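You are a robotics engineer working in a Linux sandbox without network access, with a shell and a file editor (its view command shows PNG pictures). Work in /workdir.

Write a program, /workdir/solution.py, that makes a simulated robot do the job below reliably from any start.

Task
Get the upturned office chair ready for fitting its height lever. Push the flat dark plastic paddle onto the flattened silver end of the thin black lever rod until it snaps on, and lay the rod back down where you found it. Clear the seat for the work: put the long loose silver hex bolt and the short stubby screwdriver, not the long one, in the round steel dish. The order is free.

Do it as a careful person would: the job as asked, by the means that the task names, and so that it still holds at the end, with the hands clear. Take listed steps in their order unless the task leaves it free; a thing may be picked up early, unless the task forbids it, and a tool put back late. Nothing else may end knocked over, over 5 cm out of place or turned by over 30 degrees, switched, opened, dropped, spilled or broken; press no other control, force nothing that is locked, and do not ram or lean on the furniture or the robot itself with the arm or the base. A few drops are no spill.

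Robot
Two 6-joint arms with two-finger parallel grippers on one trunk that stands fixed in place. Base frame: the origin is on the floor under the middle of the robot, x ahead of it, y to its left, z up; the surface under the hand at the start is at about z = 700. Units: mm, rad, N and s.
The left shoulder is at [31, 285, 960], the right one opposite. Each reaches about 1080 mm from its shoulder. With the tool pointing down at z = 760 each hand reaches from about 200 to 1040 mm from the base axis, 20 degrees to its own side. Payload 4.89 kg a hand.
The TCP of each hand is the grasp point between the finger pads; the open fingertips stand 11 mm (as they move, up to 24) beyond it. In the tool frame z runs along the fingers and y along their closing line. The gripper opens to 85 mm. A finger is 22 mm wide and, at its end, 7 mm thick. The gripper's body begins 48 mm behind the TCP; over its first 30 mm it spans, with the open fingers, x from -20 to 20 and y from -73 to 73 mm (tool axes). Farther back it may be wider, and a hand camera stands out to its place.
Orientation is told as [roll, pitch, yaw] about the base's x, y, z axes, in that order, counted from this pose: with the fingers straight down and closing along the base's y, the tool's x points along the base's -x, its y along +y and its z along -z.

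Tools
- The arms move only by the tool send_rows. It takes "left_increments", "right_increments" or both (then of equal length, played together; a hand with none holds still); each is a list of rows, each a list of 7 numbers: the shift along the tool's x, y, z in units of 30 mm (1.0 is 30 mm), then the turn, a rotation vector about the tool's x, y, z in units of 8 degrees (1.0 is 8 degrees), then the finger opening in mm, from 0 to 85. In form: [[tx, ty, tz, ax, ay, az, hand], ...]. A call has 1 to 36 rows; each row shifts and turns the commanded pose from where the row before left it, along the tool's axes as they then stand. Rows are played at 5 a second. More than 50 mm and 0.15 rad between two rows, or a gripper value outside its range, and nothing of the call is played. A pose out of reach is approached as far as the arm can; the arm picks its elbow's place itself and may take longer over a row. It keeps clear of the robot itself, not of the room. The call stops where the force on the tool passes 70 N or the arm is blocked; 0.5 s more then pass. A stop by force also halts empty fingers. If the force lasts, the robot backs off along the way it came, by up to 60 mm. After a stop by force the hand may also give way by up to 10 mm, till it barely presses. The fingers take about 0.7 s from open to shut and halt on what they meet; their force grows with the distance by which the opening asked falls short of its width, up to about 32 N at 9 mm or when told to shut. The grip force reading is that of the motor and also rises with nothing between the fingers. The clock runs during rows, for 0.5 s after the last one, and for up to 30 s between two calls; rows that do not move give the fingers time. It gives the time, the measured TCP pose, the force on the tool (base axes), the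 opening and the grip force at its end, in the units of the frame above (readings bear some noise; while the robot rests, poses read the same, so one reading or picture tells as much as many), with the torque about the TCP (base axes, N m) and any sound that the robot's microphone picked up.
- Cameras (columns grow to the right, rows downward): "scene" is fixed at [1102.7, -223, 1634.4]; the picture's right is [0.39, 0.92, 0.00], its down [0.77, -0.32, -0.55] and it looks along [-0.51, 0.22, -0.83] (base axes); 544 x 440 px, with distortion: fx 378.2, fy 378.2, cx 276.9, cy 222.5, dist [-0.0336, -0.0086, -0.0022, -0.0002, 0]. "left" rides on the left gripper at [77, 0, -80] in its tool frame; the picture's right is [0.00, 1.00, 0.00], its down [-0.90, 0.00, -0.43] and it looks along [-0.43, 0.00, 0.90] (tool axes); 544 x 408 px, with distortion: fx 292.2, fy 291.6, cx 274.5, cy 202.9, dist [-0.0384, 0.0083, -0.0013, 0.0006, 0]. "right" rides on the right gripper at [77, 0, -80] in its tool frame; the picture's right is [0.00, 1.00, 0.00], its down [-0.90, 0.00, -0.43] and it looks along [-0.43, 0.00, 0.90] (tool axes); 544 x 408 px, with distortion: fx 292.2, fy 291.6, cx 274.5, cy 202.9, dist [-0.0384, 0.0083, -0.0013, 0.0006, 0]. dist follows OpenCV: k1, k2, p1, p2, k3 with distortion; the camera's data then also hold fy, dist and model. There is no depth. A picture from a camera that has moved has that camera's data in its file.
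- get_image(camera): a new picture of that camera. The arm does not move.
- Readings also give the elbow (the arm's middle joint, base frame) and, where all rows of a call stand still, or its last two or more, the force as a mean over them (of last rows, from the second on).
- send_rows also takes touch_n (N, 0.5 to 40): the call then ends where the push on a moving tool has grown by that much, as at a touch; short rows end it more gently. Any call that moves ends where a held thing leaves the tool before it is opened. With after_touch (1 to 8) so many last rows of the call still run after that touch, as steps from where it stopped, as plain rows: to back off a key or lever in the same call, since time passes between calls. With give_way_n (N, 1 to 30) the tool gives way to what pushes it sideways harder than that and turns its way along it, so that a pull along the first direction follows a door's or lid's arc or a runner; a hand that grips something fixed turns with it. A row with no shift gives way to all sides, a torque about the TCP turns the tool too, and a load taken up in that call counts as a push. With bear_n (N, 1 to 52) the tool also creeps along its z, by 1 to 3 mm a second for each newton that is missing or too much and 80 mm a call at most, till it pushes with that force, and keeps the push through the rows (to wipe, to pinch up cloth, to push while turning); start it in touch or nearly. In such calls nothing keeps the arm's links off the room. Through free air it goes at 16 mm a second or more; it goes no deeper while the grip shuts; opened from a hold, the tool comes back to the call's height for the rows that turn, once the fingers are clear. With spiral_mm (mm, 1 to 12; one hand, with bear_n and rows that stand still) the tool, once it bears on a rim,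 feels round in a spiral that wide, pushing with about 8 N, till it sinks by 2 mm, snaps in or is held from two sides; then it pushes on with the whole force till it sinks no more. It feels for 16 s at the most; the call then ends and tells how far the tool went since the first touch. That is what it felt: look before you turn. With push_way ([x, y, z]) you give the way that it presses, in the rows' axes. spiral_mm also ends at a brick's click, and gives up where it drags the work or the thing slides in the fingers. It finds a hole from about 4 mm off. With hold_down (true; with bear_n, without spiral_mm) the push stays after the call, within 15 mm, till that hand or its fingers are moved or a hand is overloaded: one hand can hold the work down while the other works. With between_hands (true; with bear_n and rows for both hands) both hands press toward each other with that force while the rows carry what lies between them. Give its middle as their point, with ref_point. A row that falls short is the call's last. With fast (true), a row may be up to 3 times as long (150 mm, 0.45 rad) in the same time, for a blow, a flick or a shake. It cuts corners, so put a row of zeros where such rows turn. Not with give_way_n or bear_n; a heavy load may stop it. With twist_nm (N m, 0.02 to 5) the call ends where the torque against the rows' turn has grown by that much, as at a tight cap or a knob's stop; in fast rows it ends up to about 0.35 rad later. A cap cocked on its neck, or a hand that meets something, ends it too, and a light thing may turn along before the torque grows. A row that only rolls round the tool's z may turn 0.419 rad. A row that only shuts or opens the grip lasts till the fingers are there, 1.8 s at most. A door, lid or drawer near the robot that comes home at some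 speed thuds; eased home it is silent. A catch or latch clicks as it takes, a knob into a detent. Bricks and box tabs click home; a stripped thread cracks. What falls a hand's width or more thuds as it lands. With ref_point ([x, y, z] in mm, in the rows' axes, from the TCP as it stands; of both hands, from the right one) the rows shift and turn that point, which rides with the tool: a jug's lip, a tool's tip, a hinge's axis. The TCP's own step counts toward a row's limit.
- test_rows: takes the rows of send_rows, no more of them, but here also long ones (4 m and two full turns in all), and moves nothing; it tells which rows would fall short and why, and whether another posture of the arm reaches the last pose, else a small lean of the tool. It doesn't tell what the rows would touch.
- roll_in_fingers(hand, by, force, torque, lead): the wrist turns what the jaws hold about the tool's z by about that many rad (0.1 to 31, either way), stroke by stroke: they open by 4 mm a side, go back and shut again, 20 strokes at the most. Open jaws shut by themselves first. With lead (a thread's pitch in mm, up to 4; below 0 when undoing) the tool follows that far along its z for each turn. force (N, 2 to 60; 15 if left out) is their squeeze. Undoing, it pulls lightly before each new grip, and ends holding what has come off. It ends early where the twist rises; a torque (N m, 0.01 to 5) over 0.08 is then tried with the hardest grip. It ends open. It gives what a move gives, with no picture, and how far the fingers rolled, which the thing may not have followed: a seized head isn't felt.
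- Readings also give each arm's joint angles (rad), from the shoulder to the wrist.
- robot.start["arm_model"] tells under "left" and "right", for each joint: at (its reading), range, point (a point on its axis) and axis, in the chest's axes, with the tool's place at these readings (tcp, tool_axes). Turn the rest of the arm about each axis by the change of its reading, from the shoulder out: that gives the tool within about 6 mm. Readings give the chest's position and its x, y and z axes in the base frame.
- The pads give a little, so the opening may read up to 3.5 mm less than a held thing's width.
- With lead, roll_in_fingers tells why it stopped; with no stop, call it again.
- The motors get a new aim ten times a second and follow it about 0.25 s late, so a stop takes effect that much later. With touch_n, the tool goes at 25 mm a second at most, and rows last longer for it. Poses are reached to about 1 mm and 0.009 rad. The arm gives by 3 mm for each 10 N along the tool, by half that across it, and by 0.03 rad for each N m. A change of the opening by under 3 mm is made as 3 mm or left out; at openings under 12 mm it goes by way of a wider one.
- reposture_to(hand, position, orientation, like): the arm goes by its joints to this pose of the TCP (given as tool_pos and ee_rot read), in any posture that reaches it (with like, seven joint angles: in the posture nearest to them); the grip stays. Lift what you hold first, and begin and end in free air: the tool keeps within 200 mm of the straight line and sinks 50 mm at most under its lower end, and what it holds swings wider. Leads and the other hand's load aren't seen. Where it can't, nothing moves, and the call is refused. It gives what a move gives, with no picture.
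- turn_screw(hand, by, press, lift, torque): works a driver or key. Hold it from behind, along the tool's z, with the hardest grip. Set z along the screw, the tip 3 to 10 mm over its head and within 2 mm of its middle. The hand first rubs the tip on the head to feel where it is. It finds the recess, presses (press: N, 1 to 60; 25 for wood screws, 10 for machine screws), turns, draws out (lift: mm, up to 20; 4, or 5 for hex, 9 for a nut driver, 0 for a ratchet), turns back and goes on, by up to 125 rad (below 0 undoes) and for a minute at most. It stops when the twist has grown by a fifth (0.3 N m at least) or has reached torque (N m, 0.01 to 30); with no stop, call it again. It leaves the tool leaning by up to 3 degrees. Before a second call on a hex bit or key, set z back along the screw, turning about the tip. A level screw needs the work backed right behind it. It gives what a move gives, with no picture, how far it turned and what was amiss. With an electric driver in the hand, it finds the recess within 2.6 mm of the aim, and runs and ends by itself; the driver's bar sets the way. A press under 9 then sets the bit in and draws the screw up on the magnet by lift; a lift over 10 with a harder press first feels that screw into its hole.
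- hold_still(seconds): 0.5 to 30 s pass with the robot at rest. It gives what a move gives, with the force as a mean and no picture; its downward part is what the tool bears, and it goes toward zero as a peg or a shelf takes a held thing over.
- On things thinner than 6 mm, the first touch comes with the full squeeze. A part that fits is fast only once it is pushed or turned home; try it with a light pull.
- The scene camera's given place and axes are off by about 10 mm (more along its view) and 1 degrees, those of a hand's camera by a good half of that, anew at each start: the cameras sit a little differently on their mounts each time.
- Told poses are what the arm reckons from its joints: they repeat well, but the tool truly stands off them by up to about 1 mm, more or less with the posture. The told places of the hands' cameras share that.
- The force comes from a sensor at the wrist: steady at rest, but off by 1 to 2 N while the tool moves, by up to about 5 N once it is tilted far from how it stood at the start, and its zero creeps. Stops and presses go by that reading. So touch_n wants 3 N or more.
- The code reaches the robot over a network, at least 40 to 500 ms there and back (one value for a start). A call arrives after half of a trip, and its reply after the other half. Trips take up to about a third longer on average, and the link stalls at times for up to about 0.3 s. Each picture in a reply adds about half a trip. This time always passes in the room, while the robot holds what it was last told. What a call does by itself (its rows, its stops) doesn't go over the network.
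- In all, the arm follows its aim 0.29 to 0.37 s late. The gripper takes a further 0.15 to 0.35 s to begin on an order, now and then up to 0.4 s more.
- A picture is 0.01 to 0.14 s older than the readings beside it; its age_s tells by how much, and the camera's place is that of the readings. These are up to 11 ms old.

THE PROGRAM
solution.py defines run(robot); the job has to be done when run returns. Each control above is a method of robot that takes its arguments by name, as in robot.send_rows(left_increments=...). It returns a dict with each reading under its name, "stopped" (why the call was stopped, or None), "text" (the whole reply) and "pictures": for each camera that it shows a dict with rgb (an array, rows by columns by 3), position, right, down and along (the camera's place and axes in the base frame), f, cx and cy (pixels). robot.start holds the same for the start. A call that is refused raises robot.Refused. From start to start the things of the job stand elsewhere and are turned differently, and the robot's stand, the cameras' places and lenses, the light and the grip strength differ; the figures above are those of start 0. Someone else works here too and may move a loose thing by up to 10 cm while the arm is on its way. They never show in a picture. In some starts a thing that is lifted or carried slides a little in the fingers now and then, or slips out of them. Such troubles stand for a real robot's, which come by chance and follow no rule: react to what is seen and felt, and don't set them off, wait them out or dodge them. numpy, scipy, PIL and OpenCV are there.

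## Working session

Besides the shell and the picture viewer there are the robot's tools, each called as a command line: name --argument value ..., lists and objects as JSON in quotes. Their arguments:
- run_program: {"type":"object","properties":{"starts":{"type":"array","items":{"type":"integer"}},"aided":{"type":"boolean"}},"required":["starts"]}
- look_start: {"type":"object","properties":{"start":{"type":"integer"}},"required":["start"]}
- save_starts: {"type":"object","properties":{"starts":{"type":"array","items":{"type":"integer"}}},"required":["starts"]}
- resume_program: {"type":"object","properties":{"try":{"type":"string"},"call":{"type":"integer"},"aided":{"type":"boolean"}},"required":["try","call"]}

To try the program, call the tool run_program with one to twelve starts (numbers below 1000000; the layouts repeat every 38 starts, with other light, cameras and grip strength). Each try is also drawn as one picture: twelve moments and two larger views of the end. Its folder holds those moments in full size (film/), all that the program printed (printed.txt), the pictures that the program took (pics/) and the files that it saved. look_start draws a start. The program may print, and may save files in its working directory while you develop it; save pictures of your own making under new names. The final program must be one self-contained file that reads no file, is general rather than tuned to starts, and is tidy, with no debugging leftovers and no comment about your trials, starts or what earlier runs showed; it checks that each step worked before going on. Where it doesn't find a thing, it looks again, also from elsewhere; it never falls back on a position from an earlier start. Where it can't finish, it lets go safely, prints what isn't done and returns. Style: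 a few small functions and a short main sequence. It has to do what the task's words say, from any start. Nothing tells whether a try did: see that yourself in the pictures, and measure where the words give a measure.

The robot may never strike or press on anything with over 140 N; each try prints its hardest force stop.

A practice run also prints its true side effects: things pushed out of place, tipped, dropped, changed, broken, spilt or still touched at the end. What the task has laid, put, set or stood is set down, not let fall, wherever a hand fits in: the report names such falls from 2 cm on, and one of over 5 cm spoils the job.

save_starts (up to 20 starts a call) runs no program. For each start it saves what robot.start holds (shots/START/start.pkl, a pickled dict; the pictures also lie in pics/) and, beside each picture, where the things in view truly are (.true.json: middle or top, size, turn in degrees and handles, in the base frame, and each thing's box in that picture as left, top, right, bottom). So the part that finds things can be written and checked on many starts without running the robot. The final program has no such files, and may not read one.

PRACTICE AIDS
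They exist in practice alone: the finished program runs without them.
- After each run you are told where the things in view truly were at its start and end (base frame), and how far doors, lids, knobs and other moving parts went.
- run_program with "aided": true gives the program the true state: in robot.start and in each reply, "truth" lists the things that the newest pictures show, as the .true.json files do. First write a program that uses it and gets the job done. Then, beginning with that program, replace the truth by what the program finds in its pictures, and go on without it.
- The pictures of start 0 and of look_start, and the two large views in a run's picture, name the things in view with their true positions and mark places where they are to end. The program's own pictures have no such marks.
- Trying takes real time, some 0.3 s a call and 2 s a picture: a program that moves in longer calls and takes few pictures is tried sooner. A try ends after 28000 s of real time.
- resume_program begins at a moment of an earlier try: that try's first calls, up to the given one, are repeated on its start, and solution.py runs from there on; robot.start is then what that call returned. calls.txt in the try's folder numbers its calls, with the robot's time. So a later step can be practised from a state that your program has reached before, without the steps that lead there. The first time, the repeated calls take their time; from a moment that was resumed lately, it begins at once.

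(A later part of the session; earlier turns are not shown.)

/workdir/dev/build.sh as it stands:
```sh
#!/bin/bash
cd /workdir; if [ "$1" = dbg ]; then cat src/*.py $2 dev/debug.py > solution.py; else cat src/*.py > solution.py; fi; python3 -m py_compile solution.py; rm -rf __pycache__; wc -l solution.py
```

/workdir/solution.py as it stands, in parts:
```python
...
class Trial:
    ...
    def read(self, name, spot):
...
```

View /workdir/runs/057_start222/film.png

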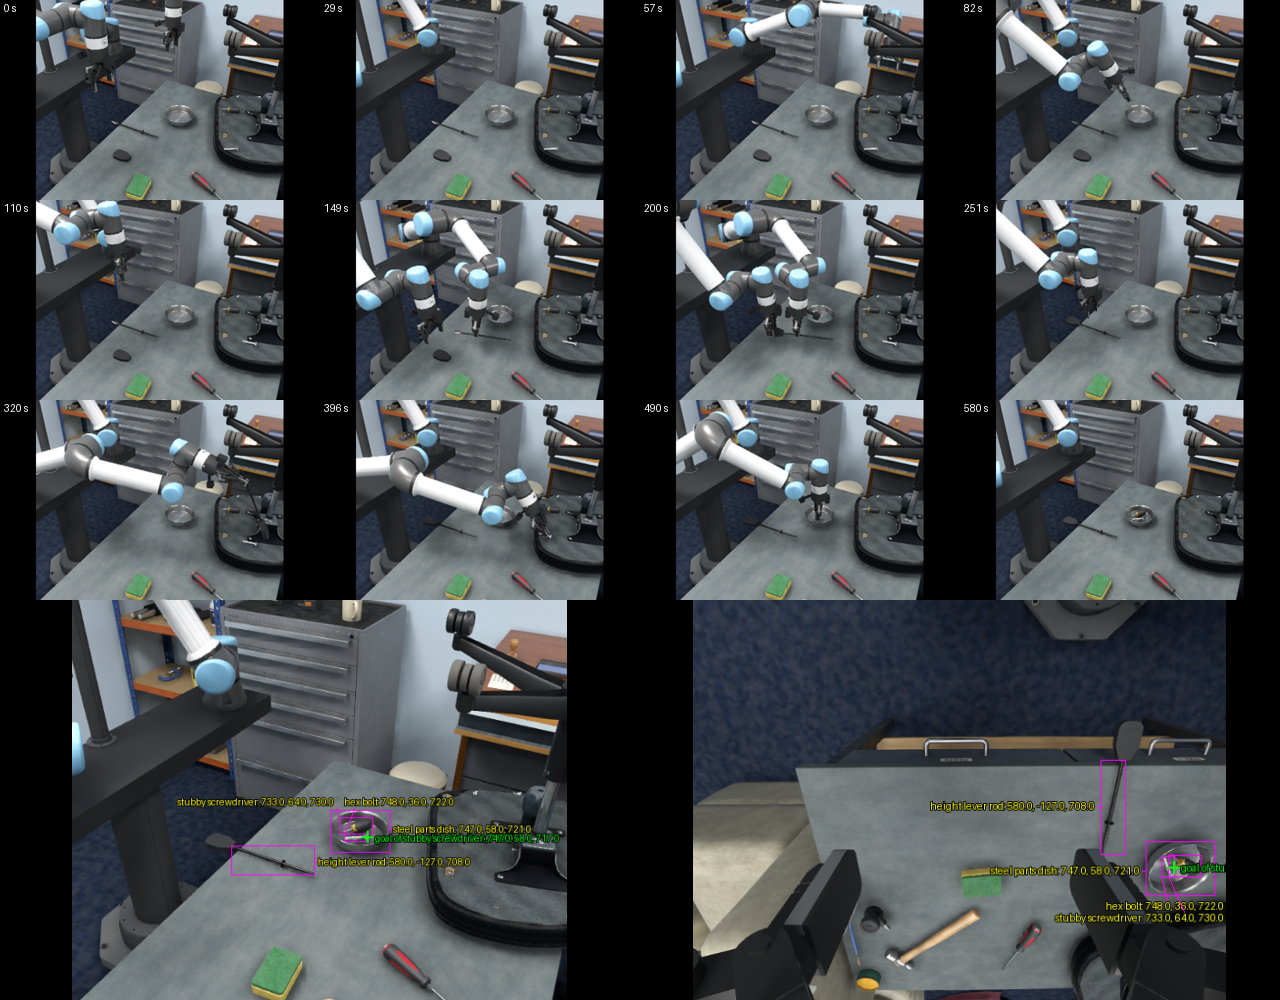

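```bash
cd /workdir && cat src/b_view.py src/c_looks.py
```

```text
# ---------------------------------------------------------------- pictures

class View:
    """A picture, the camera's true place, and the pixels in which nothing hides the work."""

    def __init__(self, picture, mount=np.zeros(6), blockers=()):
        self.picture, self.blockers = picture, np.reshape(blockers, (-1, 4))
        told = np.array([picture['right'], picture['down'], picture['along']], float)
        self.eye = picture['position'] + mount[:3] @ told
        self.axes = Rotation.from_rotvec(mount[3:6]).as_matrix() @ told
        self.focal = np.array([picture['f'], picture.get('fy', picture['f'])], float)
        self.middle = np.array([picture['cx'], picture['cy']], float)
        self.lens = np.array(picture.get('dist', np.zeros(5)), float)

    def project(self, points):
        seen = (points - self.eye) @ self.axes.T
        x, y = np.moveaxis(np.clip(seen[..., :2] / np.maximum(seen[..., 2:], 1e-3), -2, 2), -1, 0)
        k1, k2, p1, p2 = self.lens[:4]
        r2 = x * x + y * y
        gain = 1 + k1 * np.minimum(r2, 2) + k2 * np.minimum(r2, 2) ** 2
        bent = [x * gain + 2 * p1 * x * y + p2 * (r2 + 2 * x * x), y * gain + 2 * p2 * x * y + p1 * (r2 + 2 * y * y)]
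        return np.stack(bent, -1) * self.focal + self.middle

    def cast(self, pixels, height):
        """Where the pixels' rays meet a level plane."""
        matrix = np.array([[self.focal[0], 0, self.middle[0]], [0, self.focal[1], self.middle[1]], [0, 0, 1]])
        plain = cv2.undistortPoints(np.reshape(pixels, (-1, 1, 2)), matrix, self.lens)[:, 0]
        rays = np.c_[plain, np.ones(len(plain))] @ self.axes
        return self.eye + rays * (height - self.eye[2]) / rays[:, 2:]

    def clear(self):
        """1 at the pixels that no blocker covers."""
        mask = np.ones(self.picture['rgb'].shape[:2], np.float32)
        ring = np.linspace(0, 2 * np.pi, 16, endpoint=False)[:, None]
        for *centre, radius in self.blockers:
            ray = centre - self.eye
            if ray @ self.axes[2] > radius:
                across = unit(np.cross(ray, self.axes[1]))
                outline = centre + radius * (np.cos(ring) * across + np.sin(ring) * unit(np.cross(ray, across)))
                cv2.fillConvexPoly(mask, np.round(self.project(outline)).astype(np.int32), 0)
        return mask

    def shows(self, points):
        """The share of these points that the picture shows."""
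        return cv2.remap(self.clear, self.project(points[None]).astype(np.float32), None, cv2.INTER_NEAREST).mean()

    def footprint(self, point):
        """The width of a pixel at a point."""
        return np.linalg.norm(self.eye - point) / self.focal[0]

    def from_above(self, centre, cells, step):
        """The picture laid on a level plane (rows along y, columns along x): log colours, NaN where unseen."""
        offsets = np.arange(-cells, cells + 1) * step
        x, y = np.meshgrid(centre[0] + offsets, centre[1] + offsets)
        where = self.project(np.stack([x, y, np.full_like(x, centre[2])], -1)).astype(np.float32)
        softness = max(0.5, 0.4 * step / self.footprint(centre))
        rgb = cv2.GaussianBlur(self.picture['rgb'].astype(np.float32), (0, 0), softness)
        colours = np.log(cv2.remap(rgb, where, None, cv2.INTER_LINEAR) + 6)
        colours[cv2.remap(self.clear, where, None, cv2.INTER_LINEAR) < 0.999] = np.nan
        return colours


def blur(layer, size):
    """A Gaussian blur that leaves out unseen cells."""
    seen = ~np.isnan(layer)
    total = cv2.GaussianBlur(np.where(seen, layer, np.float32(0)), (0, 0), size)
    return np.where(seen, total / (cv2.GaussianBlur(seen.astype(np.float32), (0, 0), size) + 1e-6), layer)


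def mean(terms):
    terms = list(terms)
    return sum(terms) / np.float32(len(terms))


def feature_maps(colours, pixel, step):
    """Lightness, tints, fine detail and edges of a plane on which a pixel covers so many cells.

    Edges are given by the cosine and sine of twice their direction, which fade where there is none.
    """
    red, green, blue = np.moveaxis(colours, -1, 0)
    grain = max(1., pixel)
    maps = {'light': (red + green + blue) / 3, 'green': blur(green - (red + 0.5 * blue) / 1.5, 1.5 * grain),
            'yellow': (red + green) / 2 - blue}
    detail = np.abs(maps['light'] - blur(maps['light'], 1.5 / step))
    maps['detail'] = np.log(blur(detail, 2 / step) + 0.003)
    slopes = [np.gradient(layer * (grain / faint)) for layer, faint in
              ((blur(maps['light'], 0.7 * grain), 0.015), (maps['green'], 0.004))]
    squares = [np.nan_to_num(across + 1j * down) ** 2 for down, across in slopes]
    edges = (sum(squares) / (sum(map(np.abs, squares)) + 1)).astype(np.complex64)
    return {**maps, 'cos': edges.real.copy(), 'sin': edges.imag.copy()}


class Trial:
    """Tries a thing's looks against a view, at one heading and every middle on a grid at once.

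    Spots are (along, across, up) from the thing's middle on the surface that bears it.
    """

    def __init__(self, view, centre, radius, reach, step):
        self.view, self.centre, self.step = view, centre, step
        self.inner, self.margin = int(radius / step), int(reach / step) + 4
        self.yaw, self.planes = 0., {}

    def read(self, name, spot):
        along, across, up = spot
        if up not in self.planes:
            colours = self.view.from_above(self.centre + up * UP, self.inner + self.margin, self.step)
            self.planes[up] = feature_maps(colours, self.view.footprint(self.centre) / self.step, self.step)
        offset = complex(along, across) * np.exp(1j * np.radians(self.yaw)) / self.step
        row, column = round(offset.imag) + self.margin, round(offset.real) + self.margin
        return self.planes[up][name][row:row + 2 * self.inner + 1, column:column + 2 * self.inner + 1]

    def contrast(self, name, full, pairs):
        """From 0 to 1: how fully the first spot of each pair shows more of a feature than all the others."""
        shares = ((self.read(name, more) - functools.reduce(np.maximum, [self.read(name, spot) for spot in less]))
                  / np.float32(full) for more, *less in pairs)
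        return mean(np.tanh(np.fmax(share, 0)) for share in shares)

    def edges(self, *lines):
        """Up to 1: how well edges run along these lines of spots."""
        terms = []
        for a, b in itertools.chain(*map(itertools.pairwise, lines)):
            spot = ((a[0] + b[0]) / 2, (a[1] + b[1]) / 2, a[2])
            twice = 2 * (np.arctan2(b[1] - a[1], b[0] - a[0]) + np.radians(self.yaw + 90))
            terms.append(self.read('cos', spot) * float(np.cos(twice)) + self.read('sin', spot) * float(np.sin(twice)))
        return mean(terms)


def search(views, name, centre, radius, step, yaws, allowed=None):
    """The placing of a thing round centre (x, y, height of its support) that the views bear out best."""
    centre, looks = np.asarray(centre, float), LOOKS[name]
    trials = [Trial(view, centre, radius, looks.reach, step) for view in views]
    offsets = np.arange(-trials[0].inner, trials[0].inner + 1) * step
    x, y = np.meshgrid(centre[0] + offsets, centre[1] + offsets)
    weight = 1 if allowed is None else allowed(np.stack([x, y, np.full_like(x, centre[2])], -1))
    scores = []
    for yaw in yaws:
        for trial in trials:
            trial.yaw = yaw
        scores.append((weight * mean(looks.match(trial) for trial in trials)).astype(np.float32))
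    scores = np.array(scores)
    top = scores.max()
    hills = ndimage.label(scores > top - 0.02, np.ones((3, 3, 3)))[0]
    hill = np.nonzero(hills == hills.flat[scores.argmax()])
    middle = np.average([x[hill[1:]], y[hill[1:]], np.asarray(yaws)[hill[0]]], 1, scores[hill] - top + 0.021)
    return Place(*middle[:2], centre[2], wrap(middle[2]), float(top))


def locate(views, name, centre, radius, allowed=None):
    """Search coarsely at all headings, then finely round the best placing."""
    step, stride = LOOKS[name].step, LOOKS[name].stride
    found = search(views, name, centre, radius, step, np.arange(0, 360, stride), allowed)
    for share, flips in ((1 / 2, (0, 180)), (1 / 5, (0,))):
        yaws = [0] if stride == 360 else np.add.outer(flips, np.linspace(-2, 2, 9) * stride * share).ravel() + found.yaw
        found = search(views, name, found.point, 8 * step * share, step * share, yaws, allowed)
    return found


# ---------------------------------------------------------------- the bench, and the hand cameras' mounts

def bench_points(view, centre, cells=50, step=8.):
    """Points all over the stretch of bench that a view shows round a spot, told by its colour."""
    maps, middle = feature_maps(view.from_above(centre, cells, step), 1., step), (slice(cells - 15, cells + 16),) * 2
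    alike = np.all([np.abs(maps[name] - np.nanmedian(maps[name][middle])) < spread
                    for name, spread in (('green', 0.02), ('yellow', 0.06), ('light', 0.5))], 0)
    stretches = ndimage.label(ndimage.binary_opening(alike, np.ones((3, 3))))[0]
    rows, columns = np.nonzero(np.isin(stretches, stretches[middle]) & (stretches > 0))
    return centre + step * np.c_[columns - cells, rows - cells, 0 * rows]


def bench_grain(view, centre, cells):
    """The bench top's fine mottle from above at 1 mm a cell, and where it is bare."""
    level = view.from_above(centre, cells, 1.).mean(-1)
    grain = np.nan_to_num(blur(level, 1.2) - blur(level, 6), nan=1)
    bare = cv2.erode((np.abs(grain) < 0.06).astype(np.uint8), np.ones((9, 9)))
    return grain * bare, bare


def matching_spots(first, second, slack, half=24):
    """Pairs of cells at which two maps of the bench show the same patch."""
    pairs = []
    spots = range(half + slack, len(first[0]) - half - slack, half)
    for row, column in itertools.product(spots, spots):
        patch = np.s_[row - half:row + half + 1, column - half:column + half + 1]
        if min(first[1][patch].mean(), second[1][patch].mean()) < 0.95:
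            continue
        wide = half + slack
        fit = cv2.matchTemplate(second[0][row - wide:row + wide + 1, column - wide:column + wide + 1],
                                first[0][patch], cv2.TM_CCOEFF_NORMED)
        _, likeness, _, (u, v) = cv2.minMaxLoc(fit)
        if likeness > 0.35 and 0 < min(u, v) and max(u, v) < 2 * slack:
            fine = [(a - c) / (2 * (a - 2 * b + c) - 1e-9) for a, b, c in (fit[v, u - 1:u + 2], fit[v - 1:v + 2, u])]
            pairs.append([(column, row), (column + u - slack + fine[0], row + v - slack + fine[1])])
    return np.reshape(pairs, (-1, 2, 2))


def fit_mount(pictures, centre, cells=230):
    """The shift and turn of a hand camera that make its views of the bench agree, and how many spots bear it out."""
    mount, spread = np.zeros(6), np.array([6, 6, 6, 0.012, 0.012, 0.012])
    for slack in (24, 6):
        views = [View(picture, mount) for picture in pictures]
        grains = [bench_grain(view, centre, cells) for view in views]
        ties = []
        for i, j in itertools.combinations(range(len(views)), 2):
            pairs = matching_spots(grains[i], grains[j], slack) + centre[:2] - cells
            if len(pairs):
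                points = np.concatenate([pairs, np.full((len(pairs), 2, 1), BENCH)], -1)
                ties.append((i, j, views[i].project(points[:, 0]), views[j].project(points[:, 1])))

        def misfit(mount):
            views = [View(picture, mount) for picture in pictures]
            gaps = [(views[i].cast(a, BENCH) - views[j].cast(b, BENCH))[:, :2].ravel() for i, j, a, b in ties]
            return np.concatenate(gaps + [mount / spread])

        solution = least_squares(misfit, mount, loss='cauchy', f_scale=1., x_scale=spread)
        mount = solution.x
    return mount, int(np.sum(np.abs(solution.fun[:-6]).reshape(-1, 2).max(1, initial=0) < 1))


# ---------------------------------------------------------------- what the things look like

SEAT_MIDDLE = np.array([-30., 23.])     # from the column, in the chair's axes, like the two outlines below
COVER = np.array([(-40, -222), (20, -216), (80, -199), (128, -181), (149, -157), (161, -100), (162, -10), (161, 92),
                  (152, 188), (140, 230), (92, 259), (20, 267), (-70, 266), (-148, 248), (-220, 182), (-221, 110),
                  (-218, 20), (-215, -70), (-209, -136), (-193, -181), (-154, -209), (-100, -221)])
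SEAT_SIDE = ConvexHull([(182, 121), (164, 217), (111, 267), (-30, 287), (-133, 278), (-203, 252), (-236, 222),
                        (-245, 173), (-234, -72), (-224, -152), (-191, -207), (-124, -236), (-30, -243), (87, -229),
                        (166, -173), (182, -76)])
SIDES = (-1, 1)
FITTED = -134.                          # the paddle's middle from the rod's, once it is on


def line(a, b, up, count):
    return [(*spot, up) for spot in np.linspace(a, b, count + 1)]


def circle(radius, up, count):
    return [(radius * np.cos(angle), radius * np.sin(angle), up) for angle in np.linspace(0, 2 * np.pi, count + 1)]


def seat_outline(scale, up):
    return [(*spot, up) for spot in SEAT_MIDDLE + scale * (COVER - SEAT_MIDDLE)]


def chair_match(trial):
    """A grey cover inside a black rim, paler bench round it, and a black plate with four screws on it."""
    cover = zip(seat_outline(0.97, 0), seat_outline(1.025, 0))
    bench = zip(seat_outline(1.2, -70), seat_outline(1.05, -35))
    plate = [((way * 70, v, 0), (way * 46, v, 0)) for way in SIDES for v in (-40, 0, 40)]
    plate += [((u, 5 + way * 122, 0), (u, 5 + way * 109, 0)) for way in SIDES for u in (-50, -20, 20, 50)]
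    corners = [(ahead * 76, 5 + way * 100, way) for ahead in SIDES for way in SIDES]
    screws = [((u, v, 4), (u, v + way * 11, 4), (u * 1.12, v, 4), (u * 0.85, v, 4)) for u, v, way in corners]
    return (0.35 * trial.contrast('light', 0.4, cover) + 0.25 * trial.contrast('light', 1, bench)
            + 0.25 * trial.contrast('light', 0.4, plate) + 0.15 * trial.contrast('light', 0.8, screws))


def dish_match(trial):
    """A round rim over a round floor, less green than the bench."""
    bench = zip(circle(92, 41, 16), circle(60, 41, 16))
    return (0.65 * trial.edges(circle(74.5, 41, 40)) + 0.2 * trial.edges(circle(63.5, 12, 24))
            + 0.15 * trial.contrast('green', 0.03, bench))


def steel(trial, pairs):
    """Bare steel shows as bright, except in the steel dish, where it shows by its fine detail."""
    return trial.contrast(*(('detail', 0.5) if trial.centre[2] == DISH_FLOOR else ('light', 0.5)), pairs)


def bolt_match(trial):
    """A steel bar of the right length, with a wider head. Among the dish's reflections its outline counts for more."""
    bar = [((u, 0, up), (u, -11, up), (u, 11, up)) for u, up in zip(range(-14, 27, 6), [8] * 3 + [5] * 4)]
    ends = [((25, 0, 5), (35, 0, 5)), ((-26, 0, 8), (-37, 0, 8))]
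    head = [((-25, way * 6, 10), (25, way * 8.5, 5)) for way in SIDES]
    sides = [line((-19, way * 4.5), (28, way * 4.5), 7, 6) for way in SIDES]
    faces = [line((-29, -9), (-29, 9), 10, 3), line((29, -3), (29, 3), 5, 1)]
    faces += [line((-21.5, way * 6), (-21.5, way * 9), 10, 1) for way in SIDES]
    shine = 0.59 * steel(trial, bar) + 0.22 * steel(trial, ends) + 0.19 * steel(trial, head)
    outline = 0.63 * trial.edges(*sides) + 0.37 * trial.edges(*faces)
    return shine + (0.5 if trial.centre[2] == DISH_FLOOR else 0.32) * (outline - shine)


def stubby_match(trial):
    """A yellow collar between a fat dark handle and a short steel shaft."""
    collar = [((8, v, 14), (-10, v, 14), (24, v, 14)) for v in (-5, 0, 5)]
    shaft = [((u, 0, 14), (u, -8, 14), (u, 8, 14)) for u in (18, 23, 28, 33)]
    handle = [line((-39, way * 16), (-5, way * 15), 16, 5) for way in SIDES]
    return 0.4 * trial.contrast('yellow', 0.4, collar) + 0.35 * steel(trial, shaft) + 0.25 * trial.edges(*handle)


def shank_match(trial):
    """A thin dark bar with a collar."""
    spots = [(u, 4 * round(2 + u / 100)) for u in range(-85, 135, 12)]
    bar = [((u, way * 9, up), (u, way * 2.5, up)) for u, up in spots for way in SIDES]
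    sides = [line((u - 1, way * 4), (u + 1, way * 4), up, 1) for u, up in spots[::2] for way in SIDES]
    collar = [((52 + ahead * 9, way * 7.5, 12), (52, way * 7.5, 12)) for way in SIDES for ahead in SIDES]
    end = [((142, way * 1.5, 12), (133, way * 1.5, 12)) for way in SIDES]
    return (0.4 * trial.contrast('light', 0.4, bar) + 0.24 * trial.edges(*sides)
            + 0.24 * trial.contrast('light', 0.4, collar) + 0.12 * trial.contrast('light', 0.3, end))


def rod_match(trial):
    """The shank, sloping down to a pale blade."""
    blade = [((u, 0, 4), (u + 36, way * 3, 4)) for u in (-120, -112, -104) for way in SIDES]
    return 0.85 * shank_match(trial) + 0.15 * trial.contrast('light', 0.5, blade)


def paddle_outline(middle, up):
    lines = [line((38.5, -12), (38.5, 12), up, 3), line((-38.5, -12), (-38.5, 12), up, 3)]
    for way in SIDES:
        lines += [line((-26, way * 23), (8, way * 23), up, 4), line((10, way * 23), (38, way * 13), up, 4),
                  line((-37, way * 16), (-31, way * 22), up, 1)]
    return [np.add(spots, (middle, 0, 0)) for spots in lines]


def paddle_match(trial):
    """An outline that tapers to the socket, a little less green than the bench, and of no strong colour."""
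    rim = [((u, way * (v + 8), 14), (u, way * (v - 5), 14)) for way in SIDES
           for u, v in ((-25, 23), (-10, 23), (5, 23), (20, 19), (32, 15))]
    rim += [((way * 47, v, 14), (way * 33, v, 14)) for way in SIDES for v in (-7, 7)]
    both_ways = rim + [pair[::-1] for pair in rim]
    colour = 0.5 * trial.contrast('green', 0.6, rim) + trial.contrast('yellow', 0.5, both_ways)
    return 0.65 * trial.edges(*paddle_outline(0, 14)) + 0.35 * trial.contrast('green', 0.04, rim) - colour


def lever_match(trial):
    """The shank with the paddle over its blade."""
    return 0.5 * shank_match(trial) + 0.5 * trial.edges(*paddle_outline(FITTED, 12))


Looks = namedtuple('Looks', 'match reach step stride sure distance slants')
Looks.__doc__ = """How to find a thing: its score, how far its spots lie from its middle, the coarse search's steps
in place and heading, the score that proves it, and the distance and slants from which it shows best."""
LOOKS = {'chair': Looks(chair_match, 380, 8., 5, 0.3, 300, [0]),
         'dish': Looks(dish_match, 95, 3., 360, 0.5, 280, [10]),
         'bolt': Looks(bolt_match, 40, 2., 9, 0.68, 190, [25, 0]),
         'stubby': Looks(stubby_match, 45, 2., 9, 0.7, 190, [0]),
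         'rod': Looks(rod_match, 145, 3., 3, 0.66, 310, [0]),
         'paddle': Looks(paddle_match, 50, 2., 9, 0.58, 190, [25]),
         'lever': Looks(lever_match, 175, 3., 3, 0.64, 380, [0])}
```

```bash
cd /workdir && cat src/d_room.py
```

```text
# ---------------------------------------------------------------- the room's obstacles

def row_of_balls(first, last, height, radius, across=0.):
    count = int((last - first) / radius / 1.3) + 2
    return [(x, across, height, radius) for x in np.linspace(first, last, count)]


SHAPES = {name: np.array(balls, float) for name, balls in {
    'bolt': row_of_balls(-16, 24, 6, 5) + [(-24, 0, 9, 9)],
    'stubby': row_of_balls(-33, -3, 16, 15) + [(9, 0, 15, 8)] + row_of_balls(18, 43, 15, 3.5),
    'rod': row_of_balls(-130, 132, 8, 4.5) + [(52, 0, 10, 9.5)],
    'paddle': [ball for across in (-16, 0, 16) for ball in row_of_balls(-32, 32 - abs(across), 7, 6.5, across)],
}.items()}
SHAPES['lever'] = np.r_[SHAPES['rod'], SHAPES['paddle'] + [FITTED, 0, 0, 0]]


def placed(balls, place):
    return np.c_[place.world(balls[:, :3]), balls[:, 3]]


def corner(a, b):
    """The distance from a solid, given how far a point is outside it in two square directions."""
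    return np.hypot(np.maximum(a, 0), np.maximum(b, 0)) + np.minimum(np.maximum(a, b), 0)


def beyond(outline, points):
    """How far outside a convex outline points are, seen from above."""
    return (points[..., :2] @ outline.equations[:, :2].T + outline.equations[:, 2]).max(-1)


def off_seat(chair, points):
    return beyond(SEAT_SIDE, chair.local(points))


def off_mechanism(chair, points):
    """The distance from the tilt mechanism, its knob and the gas lift."""
    u, v, z = np.moveaxis(chair.local(points), -1, 0)
    return np.minimum.reduce([
        corner(corner(np.abs(u) - 89, np.abs(np.abs(v - 5) - 100) - 15), z - 7),
        corner(corner(np.abs(u) - 56, np.abs(v - 5) - 100), z - 14),
        corner(corner(np.abs(u) - 48, np.abs(v + 8) - 66), z - 46),
        corner(np.hypot(u, v - 85) - 33, z - 130),
        np.hypot(u, v) - np.where(z < 190, 17, 28)])


def off_chair(chair, points, give):
    """The distance from the chair. Its five legs can swing round, so they count as a solid cone."""
    radius, z = np.hypot(points[..., 0] - chair.x, points[..., 1] - chair.y), points[..., 2] - chair.z
    legs = corner(radius - 325, np.maximum(0.97 * (340 + 0.245 * np.minimum(radius, 300) - z), z - 505))
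    return np.minimum.reduce([corner(off_seat(chair, points), z + give), off_mechanism(chair, points), legs])


def off_dish(dish, points):
    """The distance from the dish's flaring wall."""
    radius, z = np.hypot(points[..., 0] - dish.x, points[..., 1] - dish.y), points[..., 2] - dish.z
    share = np.clip((z - 14) / 26, 0, 1)
    return np.hypot(radius - 65 - 8 * share, z - 14 - 26 * share) - 3


def off_trunk(points):
    return corner(points[..., 0] - 160, points[..., 2] - 810)


def off_furniture(span, points):
    """The distance from the unseen space round the span of the work, where tall things may stand."""
    return corner(130 - beyond(span, points), points[..., 2] - BENCH - 280)


def between(balls, others):
    """For each row of balls, the least gap to the other balls."""
    a, b = balls[..., :3], others[..., :3]
    squares = dot(a, a)[..., None] - 2 * a @ np.swapaxes(b, -1, -2) + dot(b, b)[..., None, :]
    return (np.sqrt(np.maximum(squares, 0)) - balls[..., 3:] - others[..., None, :, 3]).min((-1, -2))


class Room:
    """Where the bench, the chair and the loose things were last seen."""

    def __init__(self):
        self.chair, self.things = None, {}
        self.bench = self.span = None       # outlines round the bench and the seat, and round these and the robot

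    def mark_out(self, bench, shoulders):
        """Draw the outlines, given points on the bench."""
        points = np.r_[bench[off_seat(self.chair, bench) > 100], self.chair.world(seat_outline(1.05, 0))]
        self.bench, self.span = ConvexHull(points[:, :2]), ConvexHull(np.r_[points, shoulders][:, :2])

    def clearance(self, balls, floor=BENCH, give=0., ignore=None):
        """For each row of balls, the least gap to anything known; bench and seat count as lower by give."""
        points = balls[..., :3]
        distances = [points[..., 2] - floor + give, off_trunk(points)]
        if self.chair:
            distances.append(off_chair(self.chair, points, give))
        if self.span:
            distances.append(off_furniture(self.span, points))
        if 'dish' in self.things and ignore != 'dish':
            distances.append(off_dish(self.things['dish'], points))
        gaps = [(np.minimum.reduce(distances) - balls[..., 3]).min(-1)]
        gaps += [between(balls, placed(SHAPES[name], place)) for name, place in self.things.items()
                 if name in SHAPES and name != ignore]
        return np.minimum.reduce(gaps)

    def shift(self, name, by):
        """Note that a thing has moved by so much. What lies in the dish moves with it."""
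        for key, place in self.things.items():
            if key == name or (name == 'dish' and place.z == DISH_FLOOR):
                self.things[key] = place._replace(x=place.x + by[0], y=place.y + by[1])

    def levels(self, points):
        """The height of the surface under each point."""
        from_dish = np.linalg.norm(points[..., :2] - self.things.get('dish', (np.inf, np.inf))[:2], axis=-1)
        return np.where(off_seat(self.chair, points) < 0, SEAT, np.where(from_dish < 70, DISH_FLOOR, BENCH))

    def may_bear(self, name, points):
        """Whether a thing's middle could rest at these points."""
        if name == 'dish':
            return off_seat(self.chair, points) > 0
        free = (self.levels(points) == points[..., 2]) & (off_mechanism(self.chair, points + 8 * UP) > 3)
        if name in FOR_THE_DISH:
            free &= (beyond(self.bench, points) < 0) | (points[..., 2] > BENCH)
        for key, place in self.things.items():
            if key == 'dish':
                free &= off_dish(place, points + 8 * UP) > 13
            elif key != name and name in FOR_THE_DISH:
                free &= between(np.insert(points + 8 * UP, 3, 0, -1)[..., None, :], placed(SHAPES[key], place)) > 4
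        return free

    def screens(self):
        """Balls that fill the upright parts of the chair, which hide what lies behind them."""
        if not self.chair:
            return np.zeros((0, 4))
        balls = [(0, 0, z, 20 if z < 200 else 30) for z in range(50, 420, 20)]
        balls += [(0, 85, z, 33) for z in range(20, 110, 20)]
        balls += [(u, v, 20, 30) for u in (-18, 18) for v in range(-66, 50, 22)]
        return placed(np.array(balls, float), self.chair)
```

```bash
cd /workdir && dev/build.sh && awk 'length>120{print FILENAME": "FNR}' solution.py; python3 - <<'E'
import ast, re, collections
src=open('solution.py').read(); tree=ast.parse(src)
words=collections.Counter(re.findall(r'[A-Za-z_]\w*', src))
names=[]
for n in ast.walk(tree):
    if isinstance(n,(ast.FunctionDef,ast.ClassDef)): names.append(n.name)
    if isinstance(n,ast.Import): names+= [a.asname or a.name for a in n.names]
    if isinstance(n,ast.ImportFrom): names+= [a.asname or a.name for a in n.names]
for n in tree.body:
    if isinstance(n,ast.Assign):
        for t in n.targets:
            if isinstance(t,ast.Name): names.append(t.id)
print('unused:',[n for n in names if words[n]<2])
for f in ast.walk(tree):
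    if isinstance(f,ast.FunctionDef):
        st={x.id for x in ast.walk(f) if isinstance(x,ast.Name) and isinstance(x.ctx,ast.Store)}|{a.arg for a in f.args.args}
        ld={x.id for x in ast.walk(f) if isinstance(x,ast.Name) and isinstance(x.ctx,ast.Load)}
        u=st-ld-{'_','self'}
        if u: print(f.name,u)
print('longest', sorted(((f.end_lineno-f.lineno+1,f.name) for f in ast.walk(tree) if isinstance(f,ast.FunctionDef)),reverse=True)[:5])
print(re.findall(r'open\(|pickle|truth|time\.', src))
E
md5sum solution.py
```

```text
1564 solution.py
unused: []
longest [(30, 'grasps'), (24, 'route'), (24, 'plan_fitting'), (23, 'fit_paddle'), (21, 'solve')]
[]
9c4f8070ff2348378ada12e0a2947e37  solution.py
```

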